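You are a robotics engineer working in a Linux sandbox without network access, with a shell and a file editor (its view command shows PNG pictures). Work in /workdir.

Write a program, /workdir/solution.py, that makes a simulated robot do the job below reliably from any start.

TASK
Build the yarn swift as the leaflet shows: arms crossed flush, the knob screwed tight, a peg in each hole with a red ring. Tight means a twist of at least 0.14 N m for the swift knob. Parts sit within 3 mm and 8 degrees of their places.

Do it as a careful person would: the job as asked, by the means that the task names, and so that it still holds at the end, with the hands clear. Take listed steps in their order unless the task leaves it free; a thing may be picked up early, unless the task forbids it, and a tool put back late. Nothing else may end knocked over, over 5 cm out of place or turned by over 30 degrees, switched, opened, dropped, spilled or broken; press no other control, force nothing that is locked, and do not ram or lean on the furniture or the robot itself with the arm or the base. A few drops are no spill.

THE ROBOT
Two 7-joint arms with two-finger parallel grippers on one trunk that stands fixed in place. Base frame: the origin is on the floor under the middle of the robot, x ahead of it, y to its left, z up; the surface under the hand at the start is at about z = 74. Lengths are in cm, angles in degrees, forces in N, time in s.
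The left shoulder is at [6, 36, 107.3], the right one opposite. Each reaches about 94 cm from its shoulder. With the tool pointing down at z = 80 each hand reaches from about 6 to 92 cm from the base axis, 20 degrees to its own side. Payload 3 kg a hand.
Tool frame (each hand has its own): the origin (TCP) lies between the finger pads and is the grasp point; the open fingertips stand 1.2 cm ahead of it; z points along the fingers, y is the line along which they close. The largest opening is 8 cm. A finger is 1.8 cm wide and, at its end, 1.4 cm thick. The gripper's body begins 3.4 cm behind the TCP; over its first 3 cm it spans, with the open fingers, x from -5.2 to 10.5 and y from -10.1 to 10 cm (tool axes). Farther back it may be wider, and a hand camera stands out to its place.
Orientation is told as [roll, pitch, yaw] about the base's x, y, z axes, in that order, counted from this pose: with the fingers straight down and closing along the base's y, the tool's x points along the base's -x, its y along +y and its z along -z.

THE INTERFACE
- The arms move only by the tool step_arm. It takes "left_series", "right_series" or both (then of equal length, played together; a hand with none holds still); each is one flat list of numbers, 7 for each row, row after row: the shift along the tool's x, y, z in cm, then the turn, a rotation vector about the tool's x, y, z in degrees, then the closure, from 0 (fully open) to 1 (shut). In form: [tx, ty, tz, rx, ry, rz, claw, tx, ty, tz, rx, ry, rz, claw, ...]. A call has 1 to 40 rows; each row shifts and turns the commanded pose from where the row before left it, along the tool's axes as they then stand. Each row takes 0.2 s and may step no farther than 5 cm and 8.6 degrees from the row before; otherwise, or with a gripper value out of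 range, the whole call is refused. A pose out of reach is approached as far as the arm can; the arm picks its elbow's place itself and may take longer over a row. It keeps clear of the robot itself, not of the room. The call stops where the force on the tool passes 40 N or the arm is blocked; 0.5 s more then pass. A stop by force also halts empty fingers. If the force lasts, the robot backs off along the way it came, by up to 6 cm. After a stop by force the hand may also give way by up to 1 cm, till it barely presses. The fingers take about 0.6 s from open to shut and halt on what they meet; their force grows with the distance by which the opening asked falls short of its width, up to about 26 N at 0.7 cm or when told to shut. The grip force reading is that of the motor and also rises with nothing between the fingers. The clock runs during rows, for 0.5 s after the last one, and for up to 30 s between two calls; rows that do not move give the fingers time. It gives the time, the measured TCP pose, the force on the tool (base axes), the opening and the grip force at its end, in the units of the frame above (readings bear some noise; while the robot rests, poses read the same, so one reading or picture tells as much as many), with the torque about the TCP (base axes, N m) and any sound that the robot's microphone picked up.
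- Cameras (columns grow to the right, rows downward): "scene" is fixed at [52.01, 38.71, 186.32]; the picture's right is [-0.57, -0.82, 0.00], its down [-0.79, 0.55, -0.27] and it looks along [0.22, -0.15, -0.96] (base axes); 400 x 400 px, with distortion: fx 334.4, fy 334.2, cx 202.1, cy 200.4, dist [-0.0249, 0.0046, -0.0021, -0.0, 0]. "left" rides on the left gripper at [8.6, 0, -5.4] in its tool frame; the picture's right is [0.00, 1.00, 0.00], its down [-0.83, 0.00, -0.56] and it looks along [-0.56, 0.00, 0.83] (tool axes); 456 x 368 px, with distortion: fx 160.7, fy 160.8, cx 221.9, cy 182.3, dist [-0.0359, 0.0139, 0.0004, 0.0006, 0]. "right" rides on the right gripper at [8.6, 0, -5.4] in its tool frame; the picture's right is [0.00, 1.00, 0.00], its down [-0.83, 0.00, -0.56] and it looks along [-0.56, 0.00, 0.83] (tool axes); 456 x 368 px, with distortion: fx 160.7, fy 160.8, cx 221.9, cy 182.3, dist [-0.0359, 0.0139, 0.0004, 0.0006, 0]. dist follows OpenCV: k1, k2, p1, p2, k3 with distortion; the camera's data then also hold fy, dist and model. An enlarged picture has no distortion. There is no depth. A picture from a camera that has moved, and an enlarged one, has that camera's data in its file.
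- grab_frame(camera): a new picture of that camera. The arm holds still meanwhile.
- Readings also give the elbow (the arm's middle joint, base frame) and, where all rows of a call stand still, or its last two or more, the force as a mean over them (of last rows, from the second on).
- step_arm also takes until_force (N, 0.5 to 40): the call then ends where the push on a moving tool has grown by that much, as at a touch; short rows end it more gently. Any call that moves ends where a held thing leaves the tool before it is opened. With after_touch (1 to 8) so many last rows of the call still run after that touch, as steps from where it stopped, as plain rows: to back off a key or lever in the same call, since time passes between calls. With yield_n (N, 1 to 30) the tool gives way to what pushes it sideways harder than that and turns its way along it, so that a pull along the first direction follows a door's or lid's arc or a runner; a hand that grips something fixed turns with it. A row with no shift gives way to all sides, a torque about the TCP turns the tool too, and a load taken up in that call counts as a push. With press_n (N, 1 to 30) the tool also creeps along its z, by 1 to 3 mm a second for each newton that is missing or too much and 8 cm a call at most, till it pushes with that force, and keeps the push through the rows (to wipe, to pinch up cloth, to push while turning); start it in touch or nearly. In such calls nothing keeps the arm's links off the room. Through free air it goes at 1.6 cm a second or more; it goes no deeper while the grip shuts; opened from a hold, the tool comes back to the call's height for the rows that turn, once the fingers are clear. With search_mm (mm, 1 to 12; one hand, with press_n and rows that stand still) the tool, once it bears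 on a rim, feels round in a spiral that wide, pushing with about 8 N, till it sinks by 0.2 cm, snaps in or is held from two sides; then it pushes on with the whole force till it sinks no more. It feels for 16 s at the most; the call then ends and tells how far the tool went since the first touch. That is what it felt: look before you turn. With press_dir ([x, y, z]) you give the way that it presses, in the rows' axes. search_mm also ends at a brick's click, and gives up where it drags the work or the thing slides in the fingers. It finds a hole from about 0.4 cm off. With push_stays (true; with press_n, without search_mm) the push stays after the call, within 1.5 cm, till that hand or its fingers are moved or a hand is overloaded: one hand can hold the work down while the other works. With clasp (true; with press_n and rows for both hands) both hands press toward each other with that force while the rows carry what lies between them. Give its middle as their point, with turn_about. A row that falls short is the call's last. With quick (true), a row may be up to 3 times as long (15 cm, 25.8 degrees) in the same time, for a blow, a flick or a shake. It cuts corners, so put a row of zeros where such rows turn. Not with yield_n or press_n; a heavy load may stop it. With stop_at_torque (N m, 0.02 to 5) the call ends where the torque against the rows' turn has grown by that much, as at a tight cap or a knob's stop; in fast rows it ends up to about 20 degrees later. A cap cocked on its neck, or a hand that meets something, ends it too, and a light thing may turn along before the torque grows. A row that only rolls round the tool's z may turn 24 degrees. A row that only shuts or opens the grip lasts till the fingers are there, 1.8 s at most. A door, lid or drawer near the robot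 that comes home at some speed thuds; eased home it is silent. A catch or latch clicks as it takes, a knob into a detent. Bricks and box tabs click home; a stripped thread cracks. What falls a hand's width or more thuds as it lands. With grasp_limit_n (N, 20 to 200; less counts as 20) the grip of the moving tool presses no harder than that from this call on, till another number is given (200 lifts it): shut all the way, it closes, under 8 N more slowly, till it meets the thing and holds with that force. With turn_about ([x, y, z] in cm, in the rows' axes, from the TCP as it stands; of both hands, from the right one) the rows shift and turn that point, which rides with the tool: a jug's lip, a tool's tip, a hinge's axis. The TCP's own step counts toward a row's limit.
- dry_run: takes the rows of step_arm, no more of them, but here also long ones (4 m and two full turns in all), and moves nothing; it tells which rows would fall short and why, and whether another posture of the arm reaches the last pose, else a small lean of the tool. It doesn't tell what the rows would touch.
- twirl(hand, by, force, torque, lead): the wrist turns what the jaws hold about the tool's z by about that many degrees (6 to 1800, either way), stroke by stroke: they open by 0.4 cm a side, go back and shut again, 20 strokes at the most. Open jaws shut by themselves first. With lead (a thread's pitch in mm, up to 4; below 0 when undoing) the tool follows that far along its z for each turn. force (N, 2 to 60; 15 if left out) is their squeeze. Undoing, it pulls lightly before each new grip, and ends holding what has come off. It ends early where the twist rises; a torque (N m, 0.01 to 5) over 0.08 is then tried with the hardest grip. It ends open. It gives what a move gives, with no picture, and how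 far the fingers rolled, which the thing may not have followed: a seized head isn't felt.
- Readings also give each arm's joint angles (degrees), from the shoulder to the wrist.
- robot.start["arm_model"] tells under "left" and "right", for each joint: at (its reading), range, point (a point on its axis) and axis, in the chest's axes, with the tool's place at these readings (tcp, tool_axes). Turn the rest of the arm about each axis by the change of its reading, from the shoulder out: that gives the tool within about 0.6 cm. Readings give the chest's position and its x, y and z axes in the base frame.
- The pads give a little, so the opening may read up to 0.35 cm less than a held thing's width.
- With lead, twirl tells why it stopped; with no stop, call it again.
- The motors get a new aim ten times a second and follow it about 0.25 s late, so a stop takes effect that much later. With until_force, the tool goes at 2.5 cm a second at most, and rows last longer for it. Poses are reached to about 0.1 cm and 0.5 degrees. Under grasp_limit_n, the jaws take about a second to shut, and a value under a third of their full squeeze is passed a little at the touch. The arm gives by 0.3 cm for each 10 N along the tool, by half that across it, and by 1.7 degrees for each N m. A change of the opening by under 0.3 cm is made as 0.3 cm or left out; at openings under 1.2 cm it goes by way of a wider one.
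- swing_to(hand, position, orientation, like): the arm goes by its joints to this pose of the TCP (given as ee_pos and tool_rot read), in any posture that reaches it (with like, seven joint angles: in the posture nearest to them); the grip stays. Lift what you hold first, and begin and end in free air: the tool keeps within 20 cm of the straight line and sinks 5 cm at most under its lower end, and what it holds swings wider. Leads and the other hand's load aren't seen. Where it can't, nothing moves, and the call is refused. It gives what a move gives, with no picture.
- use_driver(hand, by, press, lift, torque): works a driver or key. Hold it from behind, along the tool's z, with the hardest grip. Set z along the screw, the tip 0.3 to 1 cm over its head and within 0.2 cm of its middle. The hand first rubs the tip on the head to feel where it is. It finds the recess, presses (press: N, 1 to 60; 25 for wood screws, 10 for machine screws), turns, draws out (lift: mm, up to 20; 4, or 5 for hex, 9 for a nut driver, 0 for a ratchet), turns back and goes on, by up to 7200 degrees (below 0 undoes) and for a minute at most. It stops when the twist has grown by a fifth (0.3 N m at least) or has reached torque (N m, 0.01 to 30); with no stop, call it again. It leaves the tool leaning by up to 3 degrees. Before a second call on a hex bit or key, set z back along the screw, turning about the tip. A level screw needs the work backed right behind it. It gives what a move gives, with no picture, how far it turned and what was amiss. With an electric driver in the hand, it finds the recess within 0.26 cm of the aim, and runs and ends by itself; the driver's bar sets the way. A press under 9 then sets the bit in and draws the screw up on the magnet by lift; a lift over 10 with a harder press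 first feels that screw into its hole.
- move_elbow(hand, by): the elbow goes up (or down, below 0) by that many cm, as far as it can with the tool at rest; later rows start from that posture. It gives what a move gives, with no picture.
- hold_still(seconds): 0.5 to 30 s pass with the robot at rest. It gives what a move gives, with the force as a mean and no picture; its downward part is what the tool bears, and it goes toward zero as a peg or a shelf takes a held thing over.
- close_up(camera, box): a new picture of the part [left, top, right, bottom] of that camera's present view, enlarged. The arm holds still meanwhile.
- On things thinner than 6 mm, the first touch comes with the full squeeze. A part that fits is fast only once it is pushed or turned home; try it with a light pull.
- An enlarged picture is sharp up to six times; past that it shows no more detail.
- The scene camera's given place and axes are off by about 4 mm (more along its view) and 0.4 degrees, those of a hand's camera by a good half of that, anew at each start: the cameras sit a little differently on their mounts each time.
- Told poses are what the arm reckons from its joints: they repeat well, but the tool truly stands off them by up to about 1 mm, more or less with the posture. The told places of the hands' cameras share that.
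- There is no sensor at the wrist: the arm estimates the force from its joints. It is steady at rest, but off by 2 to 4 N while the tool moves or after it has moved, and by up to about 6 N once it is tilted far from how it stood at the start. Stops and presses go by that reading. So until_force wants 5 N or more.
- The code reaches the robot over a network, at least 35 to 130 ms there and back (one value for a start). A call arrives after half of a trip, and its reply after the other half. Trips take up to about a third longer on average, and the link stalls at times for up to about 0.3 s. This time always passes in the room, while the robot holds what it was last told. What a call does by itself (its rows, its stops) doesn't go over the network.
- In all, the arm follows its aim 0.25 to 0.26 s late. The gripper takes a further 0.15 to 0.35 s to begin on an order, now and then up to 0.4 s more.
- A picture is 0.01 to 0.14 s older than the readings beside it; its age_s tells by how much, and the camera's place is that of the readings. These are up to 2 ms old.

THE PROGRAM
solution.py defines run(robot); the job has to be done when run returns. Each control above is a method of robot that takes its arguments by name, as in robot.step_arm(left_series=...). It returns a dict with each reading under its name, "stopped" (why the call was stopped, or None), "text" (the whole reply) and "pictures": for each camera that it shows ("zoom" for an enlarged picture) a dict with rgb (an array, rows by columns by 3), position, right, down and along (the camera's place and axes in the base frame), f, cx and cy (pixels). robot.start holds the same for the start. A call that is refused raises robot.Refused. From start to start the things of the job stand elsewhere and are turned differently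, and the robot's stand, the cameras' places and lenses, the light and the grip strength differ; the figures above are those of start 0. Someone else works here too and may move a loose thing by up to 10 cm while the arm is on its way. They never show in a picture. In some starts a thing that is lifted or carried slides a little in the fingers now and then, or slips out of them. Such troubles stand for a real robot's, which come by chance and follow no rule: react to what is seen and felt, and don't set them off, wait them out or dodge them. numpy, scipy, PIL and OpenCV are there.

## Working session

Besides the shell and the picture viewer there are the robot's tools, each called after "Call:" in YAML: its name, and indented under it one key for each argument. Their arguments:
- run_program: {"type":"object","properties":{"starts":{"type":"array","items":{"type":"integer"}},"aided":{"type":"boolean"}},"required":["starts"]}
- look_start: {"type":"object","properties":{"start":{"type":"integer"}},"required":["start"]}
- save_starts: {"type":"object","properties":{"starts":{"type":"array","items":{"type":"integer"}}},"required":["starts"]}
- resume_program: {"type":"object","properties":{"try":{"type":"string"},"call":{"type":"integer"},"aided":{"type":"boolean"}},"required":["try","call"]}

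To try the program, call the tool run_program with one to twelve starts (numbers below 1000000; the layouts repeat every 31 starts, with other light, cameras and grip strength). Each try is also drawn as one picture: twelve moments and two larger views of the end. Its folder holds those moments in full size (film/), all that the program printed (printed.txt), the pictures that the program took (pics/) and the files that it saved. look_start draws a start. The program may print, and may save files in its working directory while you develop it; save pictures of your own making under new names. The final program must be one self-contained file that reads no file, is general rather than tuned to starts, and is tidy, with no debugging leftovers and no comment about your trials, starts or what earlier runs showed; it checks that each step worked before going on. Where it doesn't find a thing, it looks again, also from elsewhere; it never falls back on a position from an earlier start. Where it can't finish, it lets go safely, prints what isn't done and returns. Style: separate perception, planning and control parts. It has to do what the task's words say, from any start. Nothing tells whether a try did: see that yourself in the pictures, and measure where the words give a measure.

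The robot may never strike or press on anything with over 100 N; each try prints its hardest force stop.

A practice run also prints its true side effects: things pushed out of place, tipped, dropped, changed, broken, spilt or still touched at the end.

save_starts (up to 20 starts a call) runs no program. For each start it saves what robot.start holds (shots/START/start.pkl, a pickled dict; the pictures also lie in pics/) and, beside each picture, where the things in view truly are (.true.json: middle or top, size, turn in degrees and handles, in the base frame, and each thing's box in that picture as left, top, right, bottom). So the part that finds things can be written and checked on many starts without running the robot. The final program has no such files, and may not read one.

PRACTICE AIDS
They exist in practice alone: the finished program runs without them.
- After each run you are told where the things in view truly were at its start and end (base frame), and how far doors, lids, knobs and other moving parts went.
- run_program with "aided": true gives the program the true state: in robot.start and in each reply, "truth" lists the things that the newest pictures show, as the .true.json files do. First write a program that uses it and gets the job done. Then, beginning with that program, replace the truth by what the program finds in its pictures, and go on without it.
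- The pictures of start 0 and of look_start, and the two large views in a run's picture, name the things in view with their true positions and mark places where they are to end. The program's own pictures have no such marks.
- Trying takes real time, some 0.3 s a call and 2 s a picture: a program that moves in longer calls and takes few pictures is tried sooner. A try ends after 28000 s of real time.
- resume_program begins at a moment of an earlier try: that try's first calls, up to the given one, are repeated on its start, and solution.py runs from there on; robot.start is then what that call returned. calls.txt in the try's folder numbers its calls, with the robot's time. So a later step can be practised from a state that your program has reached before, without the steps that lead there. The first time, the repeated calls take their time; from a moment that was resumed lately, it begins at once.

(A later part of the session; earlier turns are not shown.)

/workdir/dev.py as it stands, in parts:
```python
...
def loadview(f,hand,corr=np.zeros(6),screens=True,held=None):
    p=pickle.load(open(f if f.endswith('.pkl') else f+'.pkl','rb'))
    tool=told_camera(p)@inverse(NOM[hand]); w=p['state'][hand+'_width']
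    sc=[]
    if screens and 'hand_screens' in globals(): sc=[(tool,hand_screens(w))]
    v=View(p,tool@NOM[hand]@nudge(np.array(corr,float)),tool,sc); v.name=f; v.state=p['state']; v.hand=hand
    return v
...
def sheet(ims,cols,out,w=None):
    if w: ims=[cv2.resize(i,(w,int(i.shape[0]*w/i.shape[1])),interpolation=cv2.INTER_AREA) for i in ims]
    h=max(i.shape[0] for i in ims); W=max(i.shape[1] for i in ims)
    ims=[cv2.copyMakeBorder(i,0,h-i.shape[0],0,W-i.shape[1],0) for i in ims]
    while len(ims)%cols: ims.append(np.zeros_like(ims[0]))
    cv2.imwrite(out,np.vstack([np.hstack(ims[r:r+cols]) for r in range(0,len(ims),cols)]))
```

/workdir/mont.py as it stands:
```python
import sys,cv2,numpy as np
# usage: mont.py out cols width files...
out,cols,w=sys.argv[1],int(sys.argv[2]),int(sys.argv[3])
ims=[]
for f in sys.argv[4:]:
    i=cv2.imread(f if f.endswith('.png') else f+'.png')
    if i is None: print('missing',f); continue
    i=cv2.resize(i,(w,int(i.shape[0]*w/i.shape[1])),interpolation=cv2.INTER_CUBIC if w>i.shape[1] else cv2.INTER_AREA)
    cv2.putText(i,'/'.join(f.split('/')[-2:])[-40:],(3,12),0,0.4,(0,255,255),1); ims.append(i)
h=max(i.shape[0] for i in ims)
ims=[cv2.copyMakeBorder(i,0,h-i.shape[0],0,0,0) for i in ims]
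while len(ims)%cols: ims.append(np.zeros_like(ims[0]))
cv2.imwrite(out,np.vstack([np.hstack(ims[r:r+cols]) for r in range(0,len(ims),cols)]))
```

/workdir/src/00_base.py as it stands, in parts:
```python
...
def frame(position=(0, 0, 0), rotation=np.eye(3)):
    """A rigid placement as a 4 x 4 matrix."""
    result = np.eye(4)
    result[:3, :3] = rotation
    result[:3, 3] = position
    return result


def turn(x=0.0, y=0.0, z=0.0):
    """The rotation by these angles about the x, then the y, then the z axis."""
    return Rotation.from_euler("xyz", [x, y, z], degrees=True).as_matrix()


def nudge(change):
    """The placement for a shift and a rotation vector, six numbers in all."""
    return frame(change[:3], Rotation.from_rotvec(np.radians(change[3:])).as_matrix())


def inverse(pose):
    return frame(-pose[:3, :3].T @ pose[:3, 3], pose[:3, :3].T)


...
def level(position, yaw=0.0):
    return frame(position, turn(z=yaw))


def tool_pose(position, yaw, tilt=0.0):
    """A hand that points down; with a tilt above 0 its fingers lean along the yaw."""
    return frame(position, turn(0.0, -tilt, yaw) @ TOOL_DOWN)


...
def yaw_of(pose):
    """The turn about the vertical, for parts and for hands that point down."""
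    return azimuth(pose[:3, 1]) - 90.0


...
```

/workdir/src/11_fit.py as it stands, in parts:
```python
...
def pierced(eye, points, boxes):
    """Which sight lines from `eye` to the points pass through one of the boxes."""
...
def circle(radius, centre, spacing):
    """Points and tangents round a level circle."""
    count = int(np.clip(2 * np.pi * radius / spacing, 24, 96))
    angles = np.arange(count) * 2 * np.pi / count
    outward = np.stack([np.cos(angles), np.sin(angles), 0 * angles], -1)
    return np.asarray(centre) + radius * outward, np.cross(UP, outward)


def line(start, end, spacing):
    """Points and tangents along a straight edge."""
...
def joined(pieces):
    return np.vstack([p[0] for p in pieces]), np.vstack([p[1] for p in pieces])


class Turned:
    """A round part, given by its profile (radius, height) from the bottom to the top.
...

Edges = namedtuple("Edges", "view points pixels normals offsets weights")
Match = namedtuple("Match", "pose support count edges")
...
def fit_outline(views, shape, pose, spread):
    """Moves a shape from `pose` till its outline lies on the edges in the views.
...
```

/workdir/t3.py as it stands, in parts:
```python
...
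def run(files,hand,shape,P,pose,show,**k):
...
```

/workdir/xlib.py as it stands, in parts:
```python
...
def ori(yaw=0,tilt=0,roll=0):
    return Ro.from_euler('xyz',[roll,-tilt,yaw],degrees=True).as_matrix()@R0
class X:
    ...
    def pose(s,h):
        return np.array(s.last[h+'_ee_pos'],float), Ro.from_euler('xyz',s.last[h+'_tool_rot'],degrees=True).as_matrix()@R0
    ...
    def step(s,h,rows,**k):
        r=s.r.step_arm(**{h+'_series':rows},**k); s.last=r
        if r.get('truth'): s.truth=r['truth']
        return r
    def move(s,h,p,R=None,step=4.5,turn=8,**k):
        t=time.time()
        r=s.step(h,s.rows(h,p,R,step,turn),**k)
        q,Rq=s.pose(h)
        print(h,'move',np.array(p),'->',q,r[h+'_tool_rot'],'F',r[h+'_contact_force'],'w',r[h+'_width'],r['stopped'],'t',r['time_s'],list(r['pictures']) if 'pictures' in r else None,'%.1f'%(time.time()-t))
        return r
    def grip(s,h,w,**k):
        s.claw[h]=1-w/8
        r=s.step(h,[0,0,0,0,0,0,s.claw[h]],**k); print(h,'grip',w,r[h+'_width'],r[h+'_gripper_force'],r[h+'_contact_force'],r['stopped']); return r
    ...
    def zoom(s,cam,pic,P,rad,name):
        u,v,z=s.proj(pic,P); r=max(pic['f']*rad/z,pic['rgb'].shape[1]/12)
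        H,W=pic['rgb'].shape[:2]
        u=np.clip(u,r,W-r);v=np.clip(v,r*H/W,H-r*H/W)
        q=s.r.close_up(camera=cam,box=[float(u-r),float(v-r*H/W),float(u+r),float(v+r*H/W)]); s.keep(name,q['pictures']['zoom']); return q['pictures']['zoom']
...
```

View /tmp/m1.png

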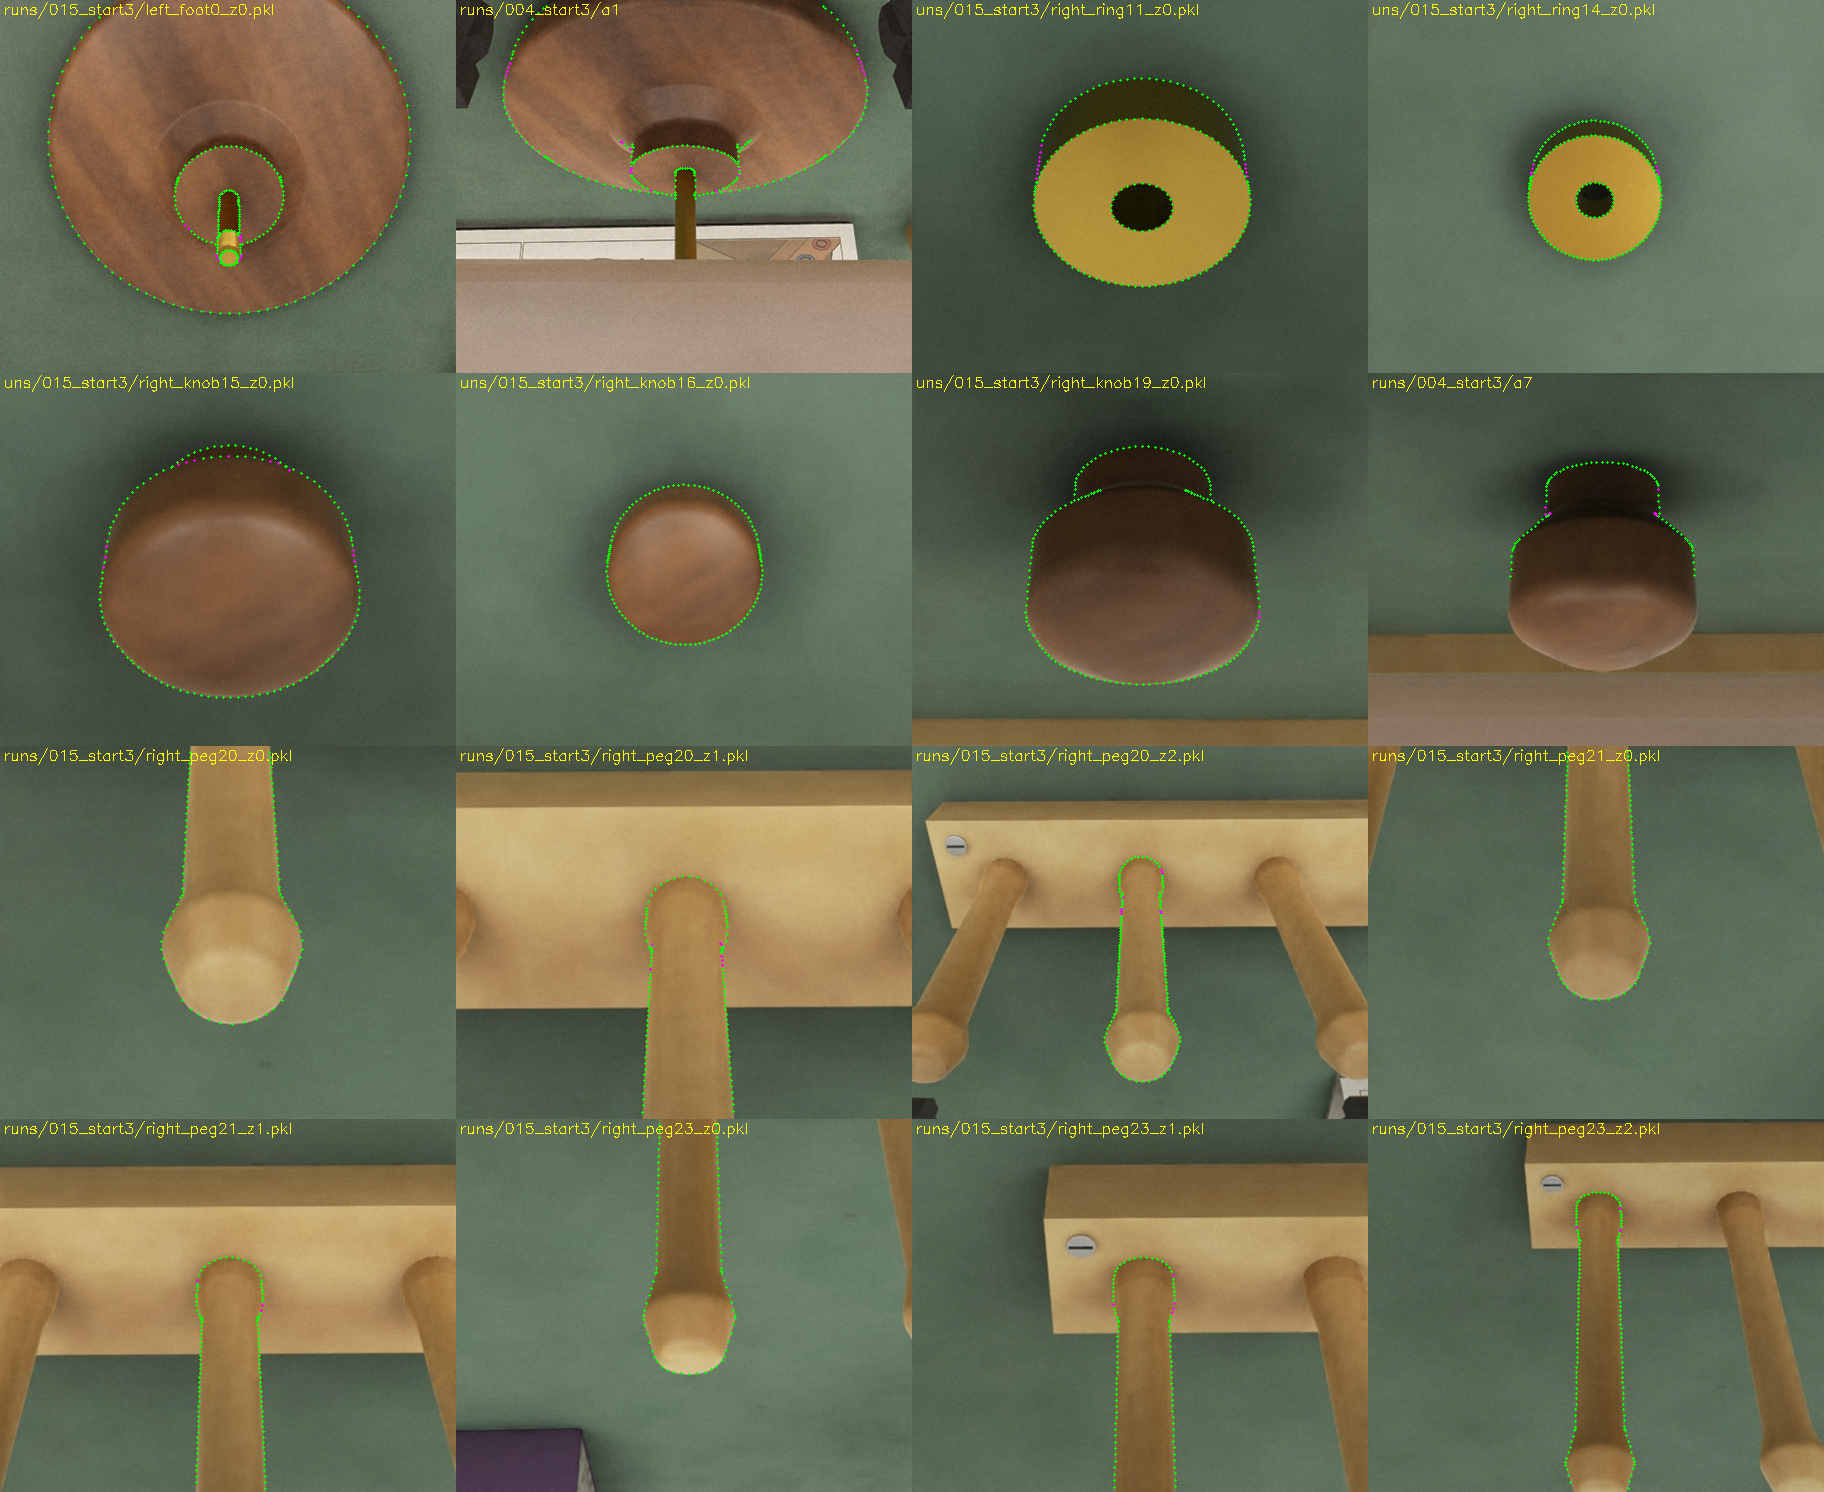

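```bash
cd /workdir && python - <<'EOF'
s=open('src/11_fit.py').read()
new='''class Blocks:
    """A part made of boxes, with its edges and the circles on the faces that look up."""

    def __init__(self, boxes, edges, marks):
        self.boxes = np.array(boxes, float)
        self.points, self.tangents = joined([line(a, b, 0.3) for a, b in edges]
                                            + [circle(r, at, 0.25) for r, at in marks])

    def outline(self, eye):
        shown = ~pierced(eye, self.points, self.boxes + np.array([[0.01], [-0.01]]))
        return self.points[shown], self.tangents[shown]


Edges = namedtuple('''
s=s.replace('Edges = namedtuple(',new,1); open('src/11_fit.py','w').write(s)
EOF
cat > t4.py <<'EOF'
exec(open('t3.py').read().split("g=lambda")[0])
g=lambda s: sorted(glob.glob('runs/015_start3/'+s+'.pkl'))
def arm(p,up):
    L,W,N=p['L'],p['W'],p['N']; zl,zh=(0,1) if up else (1,2)
    boxes=[[(-L,-W,0),(-N,W,2)],[(N,-W,0),(L,W,2)],[(-N-.1,-W,zl),(N+.1,W,zh)]]
    E=[]
    face=2 if up else 0
    side=[(-L,2-face),(L,2-face),(L,face),(N,face),(N,1),(-N,1),(-N,face),(-L,face)]
    for i,(x,z) in enumerate(side):
        x2,z2=side[(i+1)%8]
        E+=[((x,-W,z),(x2,-W,z2)),((x,W,z),(x2,W,z2)),((x,-W,z),(x,W,z))]
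    M=[(p['rc'],(0,0,1 if up else 2))]
    for s in (-1,1):
        for k in 'brg':
            for r in ('ro','ri','rh'): M.append((p[r],(s*p[k],0,2 if r=='rh' else 2+p['dz'])))
    return Blocks(boxes,E,M)
P0=dict(L=17.5,W=1.7,N=1.75,rc=.43,b=9,r=12.2,g=15.4,ro=1.1,ri=.65,rh=.53,dz=0.01)
for tag,c,yaw,up in [('lower',(77.1,38.7),-4,True),('upper',(81.25,59.35),39,False)]:
    F=g('left_%s*_z?'%tag); V=[loadview(f,'left',cor['left']) for f in F]
    m=fit_outline(V,arm(P0,up),level((*c,74),yaw),[.4,.4,.1,0,0,1]); print(m.pose[:3,3],yaw_of(m.pose),m.support)
    run(F,'left',lambda p:arm(p,up),dict(P0,x=m.pose[0,3],y=m.pose[1,3],z=74,a=yaw_of(m.pose)),lambda p,v:level((p['x'],p['y'],p['z']),p['a']),[0,1,4,2],iters=(12,8,5,3,2,1.5))
def peg(p): return Turned([(0,0),(p['r0'],0),(p['r1'],p['z0']),(p['r1'],p['z1']),(p['rc'],p['z1']),(p['rc'],p['zc']),(p['rs'],p['zs']),(p['rs'],p['zs2']),(p['rh'],p['zh']),(p['rt'],p['zt']),(p['ru'],10.8),(0,10.8)],spacing=.1)
P=dict(r0=.4,r1=.5,z0=.15,z1=1.4,rc=.793,zc=2.24,rs=.655,zs=2.76,zs2=9.13,rh=.889,zh=9.98,rt=.677,zt=10.6,ru=.5)
F=['runs/011_start3/'+n for n in 'e0 f0 e1 f1 h0 h1'.split()]+g('right_peg2[01]_z?')+g('right_peg23_z?')
for k in '01': P.update({'x'+k:0,'y'+k:0,'a'+k:0,'b'+k:0})
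P.update(x=81.02,y=-21.02,x2=81.08,y2=-25.99,z=8.1)
def pp(p,v):
    if '011' in v.name:
        k=v.name[-1]; return v.tool@nudge(np.array([p['x'+k],p['y'+k],0,p['a'+k],p['b'+k],0]))@frame((0,0,p['z']),TOOL_DOWN)
    return level((p['x'],p['y'],74.5) if v.state['right_ee_pos'][1]>-23 else (p['x2'],p['y2'],74.5))
run(F,'right',peg,P,pp,[0,1,4,5],iters=(12,8,5,3,2,1.5))
sheet(ims,4,'/tmp/m1.png')
EOF
time python t4.py
```

```text
[77.108 38.669 74.031] -4.641845038838895 0.6880580357142857
{'L': 17.503, 'W': 1.709, 'N': 1.739, 'rc': 0.438, 'b': 9.039, 'r': 12.003, 'g': 15.502, 'ro': 1.036, 'ri': 0.643, 'rh': 0.514, 'dz': 0.02, 'x': 77.106, 'y': 38.658, 'z': 74.035, 'a': -4.668}
0.99 0.86 0.98 0.92 0.84 0.84 
[81.274 59.259 73.989] 38.5724718283528 0.6237623762376238
{'L': 17.522, 'W': 1.698, 'N': 1.75, 'rc': 0.453, 'b': 9.03, 'r': 12.025, 'g': 15.532, 'ro': 1.041, 'ri': 0.641, 'rh': 0.534, 'dz': 0.032, 'x': 81.272, 'y': 59.251, 'z': 73.978, 'a': 38.565}
0.99 0.82 0.83 1.00 0.78 0.80 
{'r0': 0.545, 'r1': 0.52, 'z0': -0.129, 'z1': 1.332, 'rc': 0.816, 'zc': 2.017, 'rs': 0.66, 'zs': 2.914, 'zs2': 9.075, 'rh': 0.896, 'zh': 9.92, 'rt': 0.655, 'zt': 10.594, 'ru': 0.314, 'x0': 0.227, 'y0': -0.067, 'a0': -0.327, 'b0': -3.221, 'x1': 0.189, 'y1': -0.071, 'a1': -0.022, 'b1': -2.998, 'x': 81.088, 'y': -21.021, 'x2': 81.176, 'y2': -26.011, 'z': 8.238}
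0.98 0.96 0.95 0.94 0.91 0.85 0.99 0.89 0.89 1.00 0.78 0.86 0.96 0.69 0.82 
real	0m38.697s
user	0m44.170s
sys	0m0.248s
```

View /tmp/m1.png

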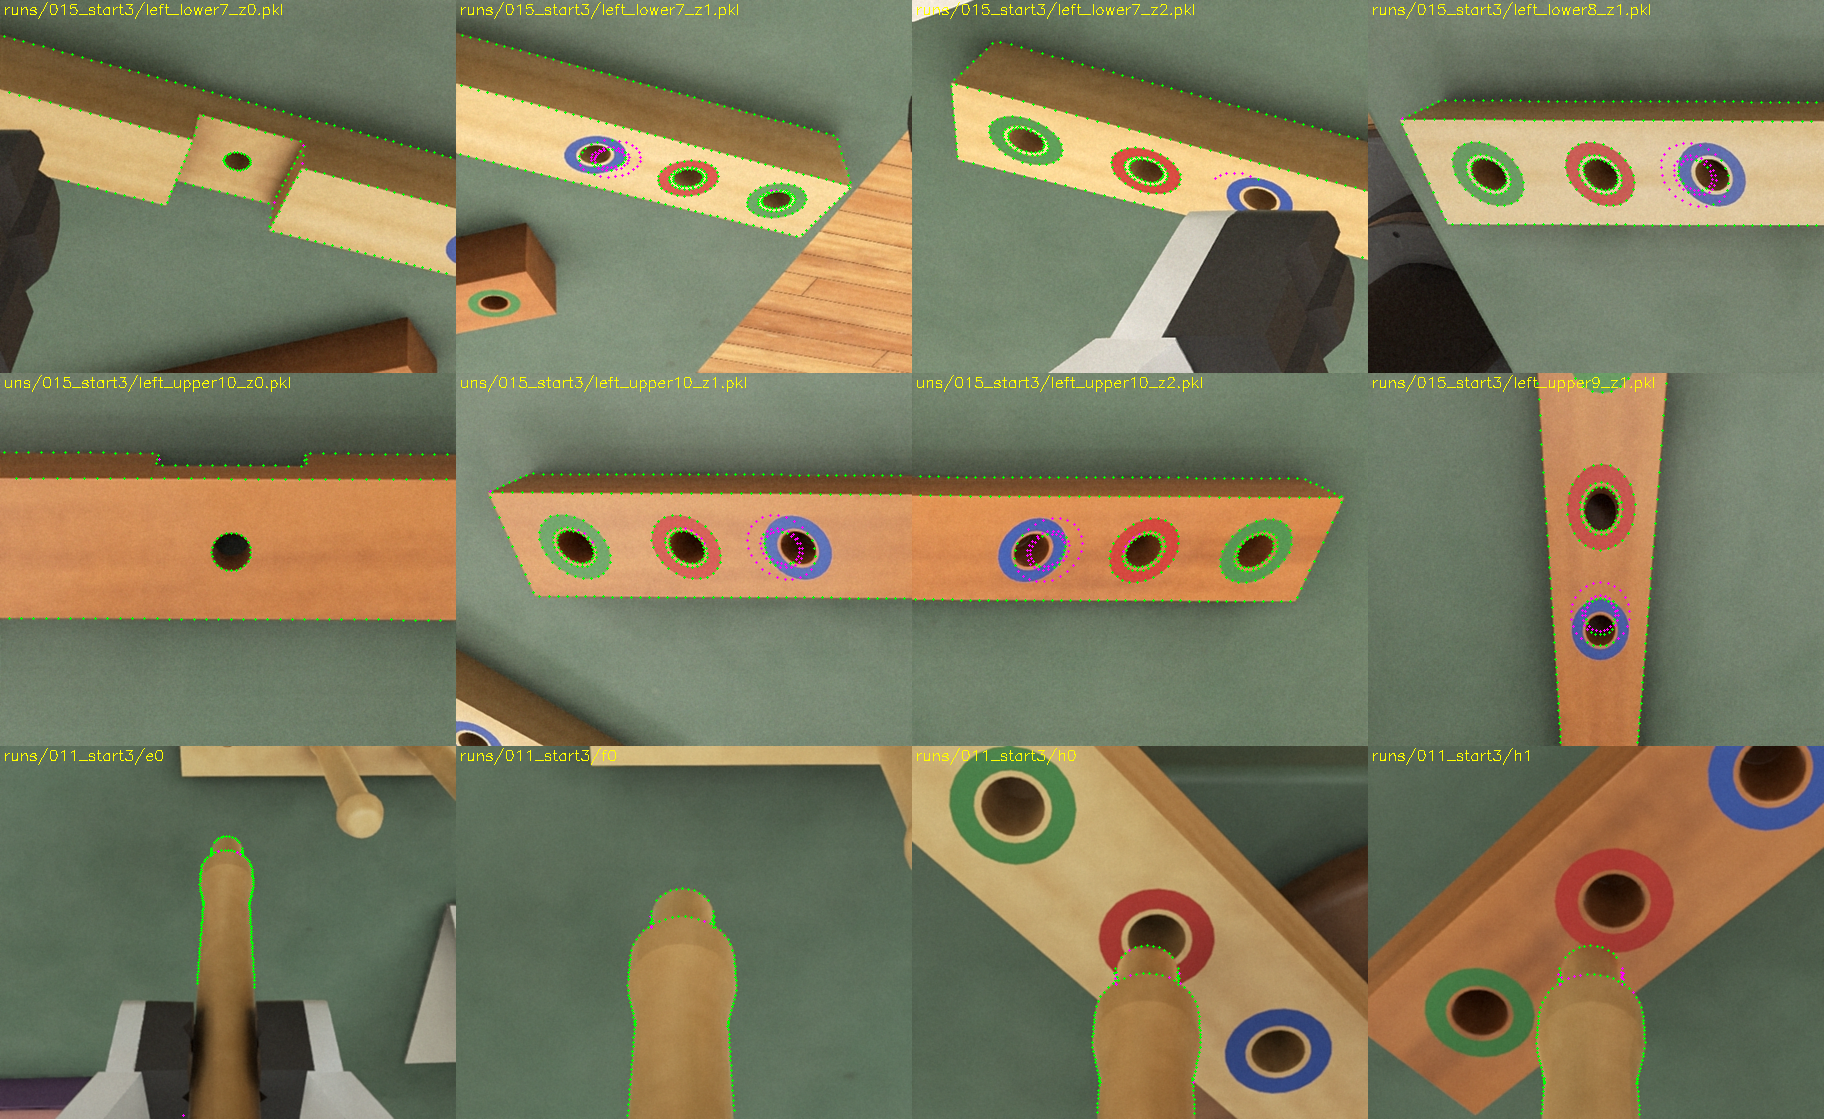

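```bash
cd /workdir; cat > e11.py <<'EOF'
def run(robot):
    x=X(robot); n=[0]
    def go(h,p,R,**k):
        r=x.rows(h,p,R,**k)
        while len(r)>39*7: 
            x.step(h,r[:39*7]); r=x.rows(h,p,R,**k)
        x.step(h,r+[0,0,0,0,0,0,x.claw[h]]*1); x.last=robot.hold_still(seconds=0.5)
    def shots(h,tag,targets):
        p=x.frame(h,'%s_%s%d_full'%(h,tag,n[0]))
        for i,(P,rad) in enumerate(targets): x.zoom(h,p,P,rad,'%s_%s%d_z%d'%(h,tag,n[0],i))
        n[0]+=1
    def held(tag):
        p,R=x.pose('right'); shots('right',tag,[(p+R[:,2]*7.3,2),(p+R[:,2]*1,7),(p-R[:,2]*2,2)])
    x.grip('right',3.2)
    go('left',[60,30,100],ori(-90,20))
    for k,(y,tilt) in enumerate([(-21,0),(-16,12)]):
        R=ori(0,tilt)
        go('right',[81,y,92],R); go('right',[81,y,88],R); shots('right','rack',[([81,y,84.4],2),([81,y,80],7)])
        go('right',[81,y,82.6],R,step=1); x.grip('right',0)
        go('right',[81,y,85],R,step=0.5); go('right',[81,y,96],R); held('held')
        go('right',[64,-2,96],R); go('right',[64,-2,88],R); held('held')
        if k==0:
            go('left',[64,14,92],ori(-90,22)); go('left',[64,12,82],ori(-90,22))
            shots('left','side',[([64,-2,81],2.5),([64,-2,85],7)])
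            go('left',[64,12,86],ori(-90,28))
            shots('left','side',[([64,-2,81],2.5),([64,-2,89],2.5),([64,-2,85],7)])
            go('left',[60,30,100],ori(-90,20))
        # set the peg into a red hole of the lower arm lying on the table
        H=np.array([77.106,38.658])-12*np.array([np.cos(np.radians(-4.67)),np.sin(np.radians(-4.67))])
        go('right',[64,-2,96],R); go('right',[81,y,96],R); go('right',[81,y,85],R); go('right',[81,y,85],R)
        x.move('right',[81,y,82.2],R,step=0.3,until_force=6); x.grip('right',3.2); go('right',[81,y,96],R)
    for t in (0,10,20,30):
        for yaw in (0,180):
          for d in (78,80,82,84,86,88,90):
            q=np.array([6,-36,0])+d*np.array([np.cos(.3),np.sin(.3),0]); q[2]=75.5
            R=ori(17+yaw,t if yaw==0 else -t)
            p0,Ra=x.pose('right'); rv=np.degrees(Ro.from_matrix(Ra.T@R).as_rotvec())
            rows=list(Ra.T@(q-p0))+[0,0,0,0]
            if yaw: rows=[0,0,0,0,0,-100,0]; Rb=Ra@Ro.from_rotvec([0,0,-100],degrees=True).as_matrix(); rows+=list(Rb.T@(q-p0))+list(np.degrees(Ro.from_matrix(Rb.T@R).as_rotvec()))+[0]
            else: rows=list(Ra.T@(q-p0))+list(rv)+[0]
            r=robot.dry_run(right_series=[float(v) for v in rows]); print(t,yaw,d,{k:v for k,v in r.items() if k not in('pictures','truth')})
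EOF
cat xlib.py e11.py > solution.py
```

```text
(no output)
```

Call:
run_program:
  starts: [3]
  aided: true

```text
start 3: the program ran to its end; ended at 96 s after 150 calls; force stops 0; side effects: none; picture: runs/016_start3/film.png
truly, at the start (base frame, cm): swift foot middle [76.6, 20.9, 78.2], turned 26.0 degrees; bearing ring middle [72.4, -4.3, 74.5], turned -37.0 degrees; lower swift arm middle [77.1, 38.8, 75.0], turned -4.0 degrees; upper swift arm middle [81.2, 59.4, 75.0], turned -141.0 degrees; skein peg middle [81.0, -11.0, 79.9], turned -90.0 degrees; skein peg middle [81.0, -16.0, 79.9], turned -90.0 degrees; skein peg middle [81.0, -21.0, 79.9], turned -90.0 degrees; skein peg middle [81.0, -26.0, 79.9], turned -90.0 degrees; swift knob middle [71.0, -15.8, 75.3], turned 123.0 degrees
truly, at the end (base frame, cm): swift foot middle [76.6, 20.9, 78.2], turned 26.0 degrees; bearing ring middle [72.4, -4.3, 74.5], turned -37.0 degrees; lower swift arm middle [77.1, 38.8, 75.0], turned -4.0 degrees; upper swift arm middle [81.2, 59.4, 75.0], turned -141.0 degrees; skein peg middle [81.0, -11.0, 79.9], turned -90.0 degrees; skein peg middle [81.0, -16.0, 79.9], turned -90.0 degrees; skein peg middle [81.0, -21.1, 79.9], turned -90.0 degrees; skein peg middle [81.0, -26.0, 79.9], turned -90.0 degrees; swift knob middle [71.0, -15.8, 75.3], turned 123.0 degrees; leaflet middle [102.4, 11.1, 87.3], turned -87.0 degrees
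 stretched; short by 7.1 cm and 28.0 degrees; no clear posture reaches the last pose from here)', 'right hand would fall short': 'row 2 (row 2: the arm is stretched; short by 7.1 cm and 28.0 degrees; no clear posture reaches the last pose from here)'}
30 0 78 {'stopped': None, 'text': 'every row is in reach', 'every row is in reach': ''}
30 0 80 {'stopped': None, 'text': 'every row is in reach', 'every row is in reach': ''}
30 0 82 {'stopped': None, 'text': 'every row is in reach', 'every row is in reach': ''}
30 0 84 {'stopped': None, 'text': 'every row is in reach', 'every row is in reach': ''}
30 0 86 {'stopped': None, 'text': 'every row is in reach', 'every row is in reach': ''}
30 0 88 {'stopped': None, 'text': 'right hand would fall short: row 1 (row 1: the arm is stretched; short by 0.7 cm and 1.0 degrees; no clear posture reaches the last pose from here)', 'right hand would fall short': 'row 1 (row 1: the arm is stretched; short by 0.7 cm and 1.0 degrees; no clear posture reaches the last pose from here)'}
30 0 90 {'stopped': None, 'text': 'right hand would fall short: row 1 (row 1: the arm is stretched; short by 4.1 cm and 4.0 degrees; no clear posture reaches the last pose from here)', 'right hand would fall short': 'row 1 (row 1: the arm is stretched; short by 4.1 cm and 4.0 degrees; no clear posture reaches the last pose from here)'}
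30 180 78 {'stopped': None, 'text': 'every row is in reach', 'every row is in reach': ''}
30 180 80 {'stopped': None, 'text': 'every row is in reach', 'every row is in reach': ''}
30 180 82 {'stopped': None, 'text': 'every row is in reach', 'every row is in reach': ''}
30 180 84 {'stopped': None, 'text': 'every row is in reach', 'every row is in reach': ''}
30 180 86 {'stopped': None, 'text': 'every row is in reach', 'every row is in reach': ''}
30 180 88 {'stopped': None, 'text': 'right hand would fall short: row 2 (row 2: the arm is stretched; short by 0.6 cm and 2.0 degrees; no clear posture reaches the last pose from here)', 'right hand would fall short': 'row 2 (row 2: the arm is stretched; short by 0.6 cm and 2.0 degrees; no clear posture reaches the last pose from here)'}
30 180 90 {'stopped': None, 'text': 'right hand would fall short: row 2 (row 2: the arm is stretched; short by 4.0 cm and 16.0 degrees; no clear posture reaches the last pose from here)', 'right hand would fall short': 'row 2 (row 2: the arm is stretched; short by 4.0 cm and 16.0 degrees; no clear posture reaches the last pose from here)'}
```

```bash
cd /workdir; grep -E "^[0-9]+ " runs/016_start3/printed.txt | grep "every row" | awk '{m[$1" "$2]=$3} END{for(k in m) print k,m[k]}' | sort -n; grep -E "^[0-9]+ " runs/016_start3/printed.txt | grep -v "every row" | awk '{k=$1" "$2; if(!(k in s)){s[k]=1; print substr($0,1,170)}}'; grep -v -E "^[0-9]+ " runs/016_start3/printed.txt | cut -c1-170; python mont.py /tmp/m1.png 4 456 runs/016_start3/left_side*.png runs/016_start3/right_held{2,7}_z[01].png
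```

```text
0 0 80
0 180 80
10 0 82
10 180 82
20 0 84
20 180 84
30 0 86
30 180 86
0 0 82 {'stopped': None, 'text': 'right hand would fall short: row 1 (row 1: the arm is stretched; short by 3.9 cm and 4.0 degrees; no clear posture reaches the last pose
0 180 82 {'stopped': None, 'text': 'right hand would fall short: row 2 (row 2: the arm is stretched; short by 3.6 cm and 16.0 degrees; no clear posture reaches the last p
10 0 84 {'stopped': None, 'text': 'right hand would fall short: row 1 (row 1: the arm is stretched; short by 1.8 cm and 1.0 degrees; no clear posture reaches the last pos
10 180 84 {'stopped': None, 'text': 'right hand would fall short: row 2 (row 2: the arm is stretched; short by 1.7 cm and 7.0 degrees; no clear posture reaches the last p
20 0 86 {'stopped': None, 'text': 'right hand would fall short: row 1 (row 1: the arm is stretched; short by 0.5 cm and 0.0 degrees; no clear posture reaches the last pos
20 180 86 {'stopped': None, 'text': 'right hand would fall short: row 2 (row 2: the arm is stretched; short by 0.5 cm and 2.0 degrees; no clear posture reaches the last p
30 0 88 {'stopped': None, 'text': 'right hand would fall short: row 1 (row 1: the arm is stretched; short by 0.7 cm and 1.0 degrees; no clear posture reaches the last pos
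30 180 88 {'stopped': None, 'text': 'right hand would fall short: row 2 (row 2: the arm is stretched; short by 0.6 cm and 2.0 degrees; no clear posture reaches the last p
right grip 3.2 3.17 0.1 [0.0, 0.0, 0.0] None
right grip 0 1.3 35.8 [-0.3, -0.3, -0.2] None
right move [ 81.  -21.   82.2] -> [ 81.03 -21.04  82.61] [0.0, 0.1, 0.1] F [1.1, -1.5, 0.0] w 1.3 stopped in row 10 (right hand): the force on the tool changed by as much
right grip 3.2 3.19 0.0 [1.3, -1.6, 0.0] None
right grip 0 1.3 36.2 [-0.3, -1.8, -0.9] None
right move [ 81.  -16.   82.2] -> [ 81.07 -16.    82.57] [0.1, -12.2, -0.3] F [0.7, -0.6, 0.4] w 1.3 stopped in row 10 (right hand): the force on the tool changed by as m
right grip 3.2 3.19 0.0 [1.2, -0.7, 0.1] None
```

View /tmp/m1.png

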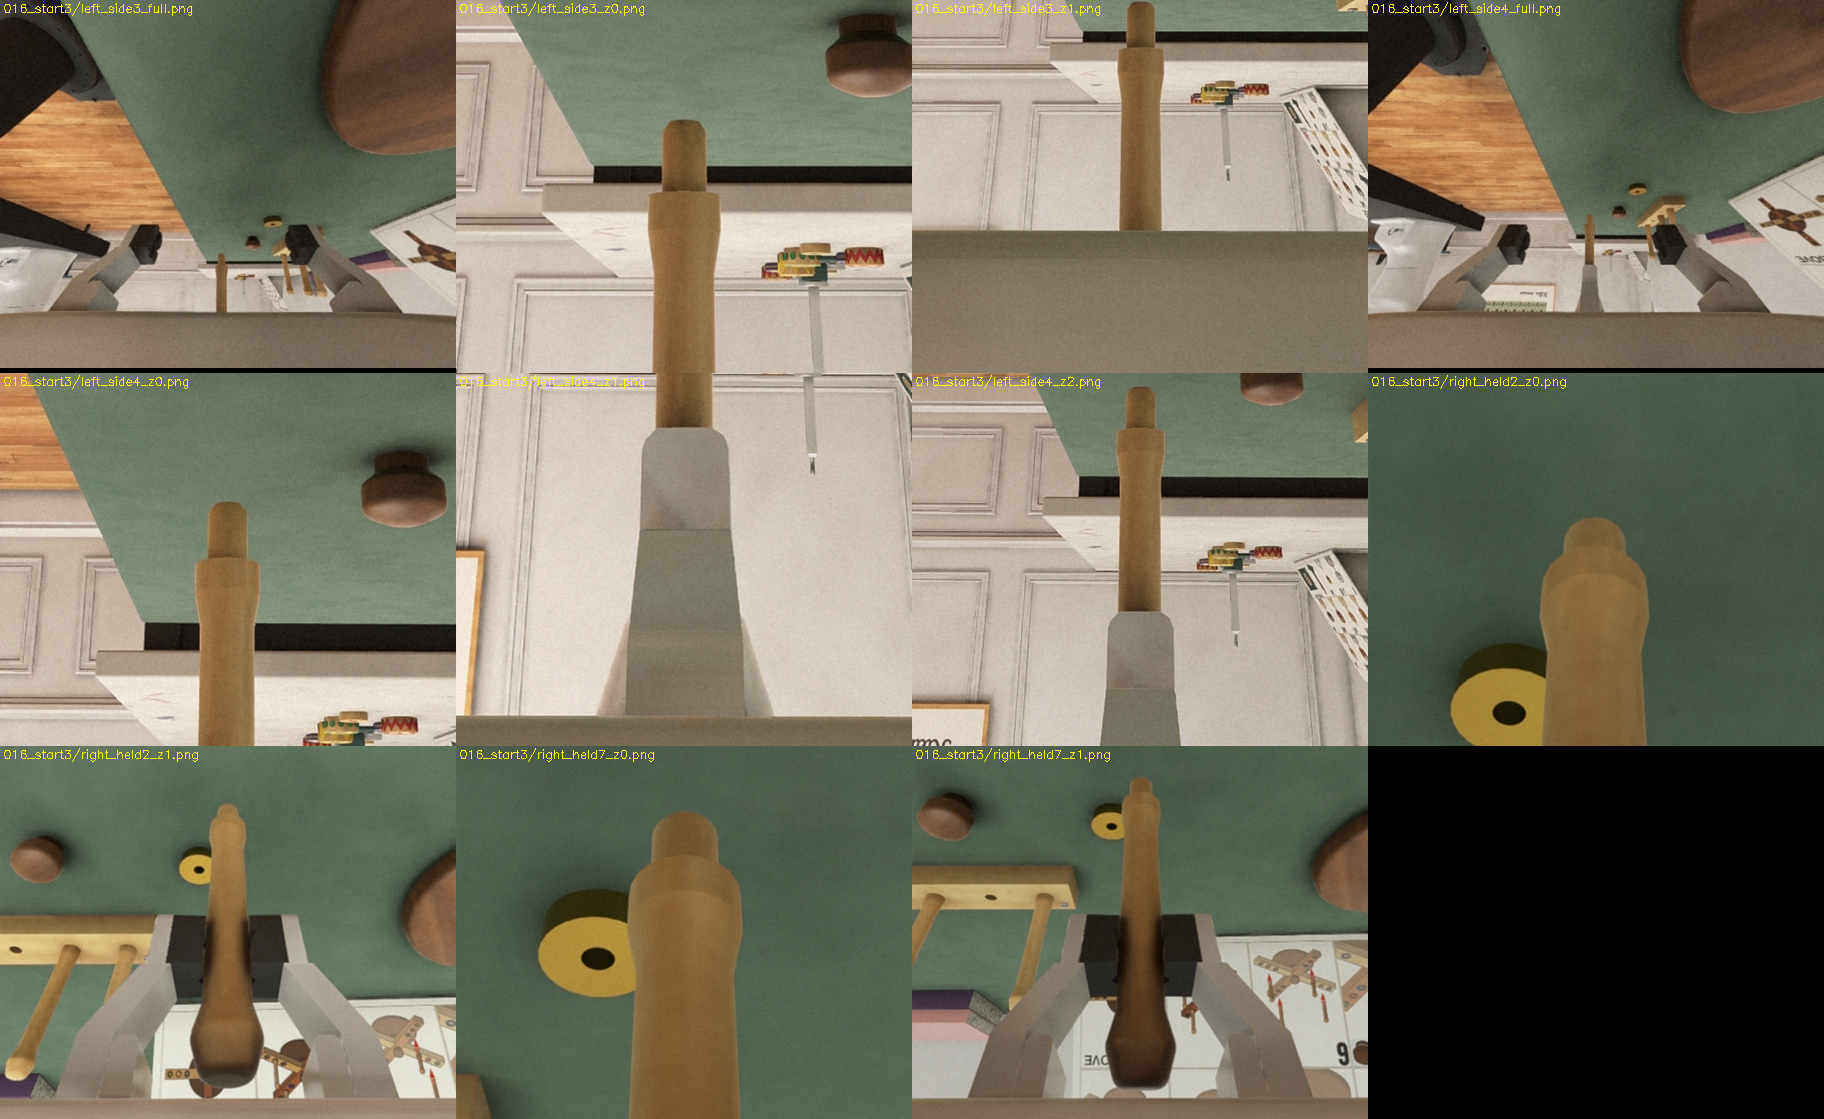

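```bash
cd /workdir; cat > t5.py <<'EOF'
exec(open('t3.py').read().split("g=lambda")[0])
g=lambda s: sorted(glob.glob('runs/016_start3/'+s+'.pkl'))
def peg(p): return Turned([(0,0),(p['r0'],0),(p['r1'],p['z0']),(p['r1'],p['z1']),(p['rc'],p['z1']),(p['rc'],p['zc']),(p['rs'],p['zs']),(p['rs'],p['zs2']),(p['rh'],p['zh']),(p['rt'],p['zt']),(p['ru'],10.8),(0,10.8)],spacing=.1)
P=dict(r0=.38,r1=.49,z0=.25,z1=1.5,rc=.8,zc=2.1,rs=.655,zs=2.9,zs2=9.15,rh=.89,zh=10,rt=.67,zt=10.65,ru=.45)
P0=dict(P)
for f in g('left_side3_z?')+g('left_side4_z[02]'):
    v=loadview(f,'left',cor['left']); m=fit_outline([v],peg(P),level((64,-2,79.9)),[.3,.3,.3,1,1,0]); print(m.pose[:3,3],m.support)
T=m.pose[:3,3]
run(g('left_side3_z?')+g('left_side4_z0'),'left',peg,dict(P,x=T[0],z=T[2],a=0),lambda p,v:frame((p['x'],-2,p['z']),turn(y=p['a'])),[0,1,2],iters=(5,3,2,1.5))
F=g('right_held[1267]_z?')+g('right_rack*_z?')
P=dict(P0)
for k in '01': P.update({'x'+k:0,'y'+k:0,'a'+k:0,'b'+k:0,'h'+k:8.1,'px'+k:81,'py'+k:-21+5*int(k)})
def pp(p,v):
    k='0' if int(v.name.split('_')[-2][-1])<4 else '1'
    if 'held' in v.name:
        return v.tool@inverse(tool_pose((0,0,0),0,12*int(k)))@nudge(np.array([p['x'+k],p['y'+k],-p['h'+k],p['a'+k],0,0]))
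    return level((p['px'+k],p['py'+k],74.5))
P['pz']=0
run(F,'right',peg,P,pp,[0,1,2,9,10,11,12,13,14],iters=(8,5,3,2,1.5))
sheet(ims,4,'/tmp/m1.png')
EOF
python t5.py
```

```text
[63.843 -2.264 79.948] 1.0
[63.843 -2.297 79.935] 1.0
[63.829 -2.069 79.987] 0.993103448275862
[63.833 -2.154 79.956] 0.7208333333333333
{'r0': 0.343, 'r1': 0.496, 'z0': 0.217, 'z1': 1.494, 'rc': 0.785, 'zc': 2.231, 'rs': 0.636, 'zs': 3.015, 'zs2': 9.15, 'rh': 0.89, 'zh': 10.0, 'rt': 0.67, 'zt': 10.65, 'ru': 0.45, 'x': 63.841, 'z': 79.981, 'a': -0.032}
1.00 1.00 0.99 
{'r0': 0.303, 'r1': 0.503, 'z0': 0.283, 'z1': 1.567, 'rc': 0.799, 'zc': 2.249, 'rs': 0.652, 'zs': 3.061, 'zs2': 9.246, 'rh': 0.886, 'zh': 10.041, 'rt': 0.664, 'zt': 10.68, 'ru': 0.561, 'x0': -0.044, 'y0': -0.068, 'a0': 0.096, 'b0': 0.0, 'h0': 8.133, 'px0': 80.948, 'py0': -21.038, 'x1': 0.046, 'y1': -0.07, 'a1': 0.074, 'b1': 0.0, 'h1': 8.083, 'px1': 80.971, 'py1': -16.015, 'pz': 0.0}
0.95 0.96 1.00 0.97 0.95 1.00 0.98 0.98 1.00 0.98 0.98 0.86 0.98 0.92 0.99 0.86 
```

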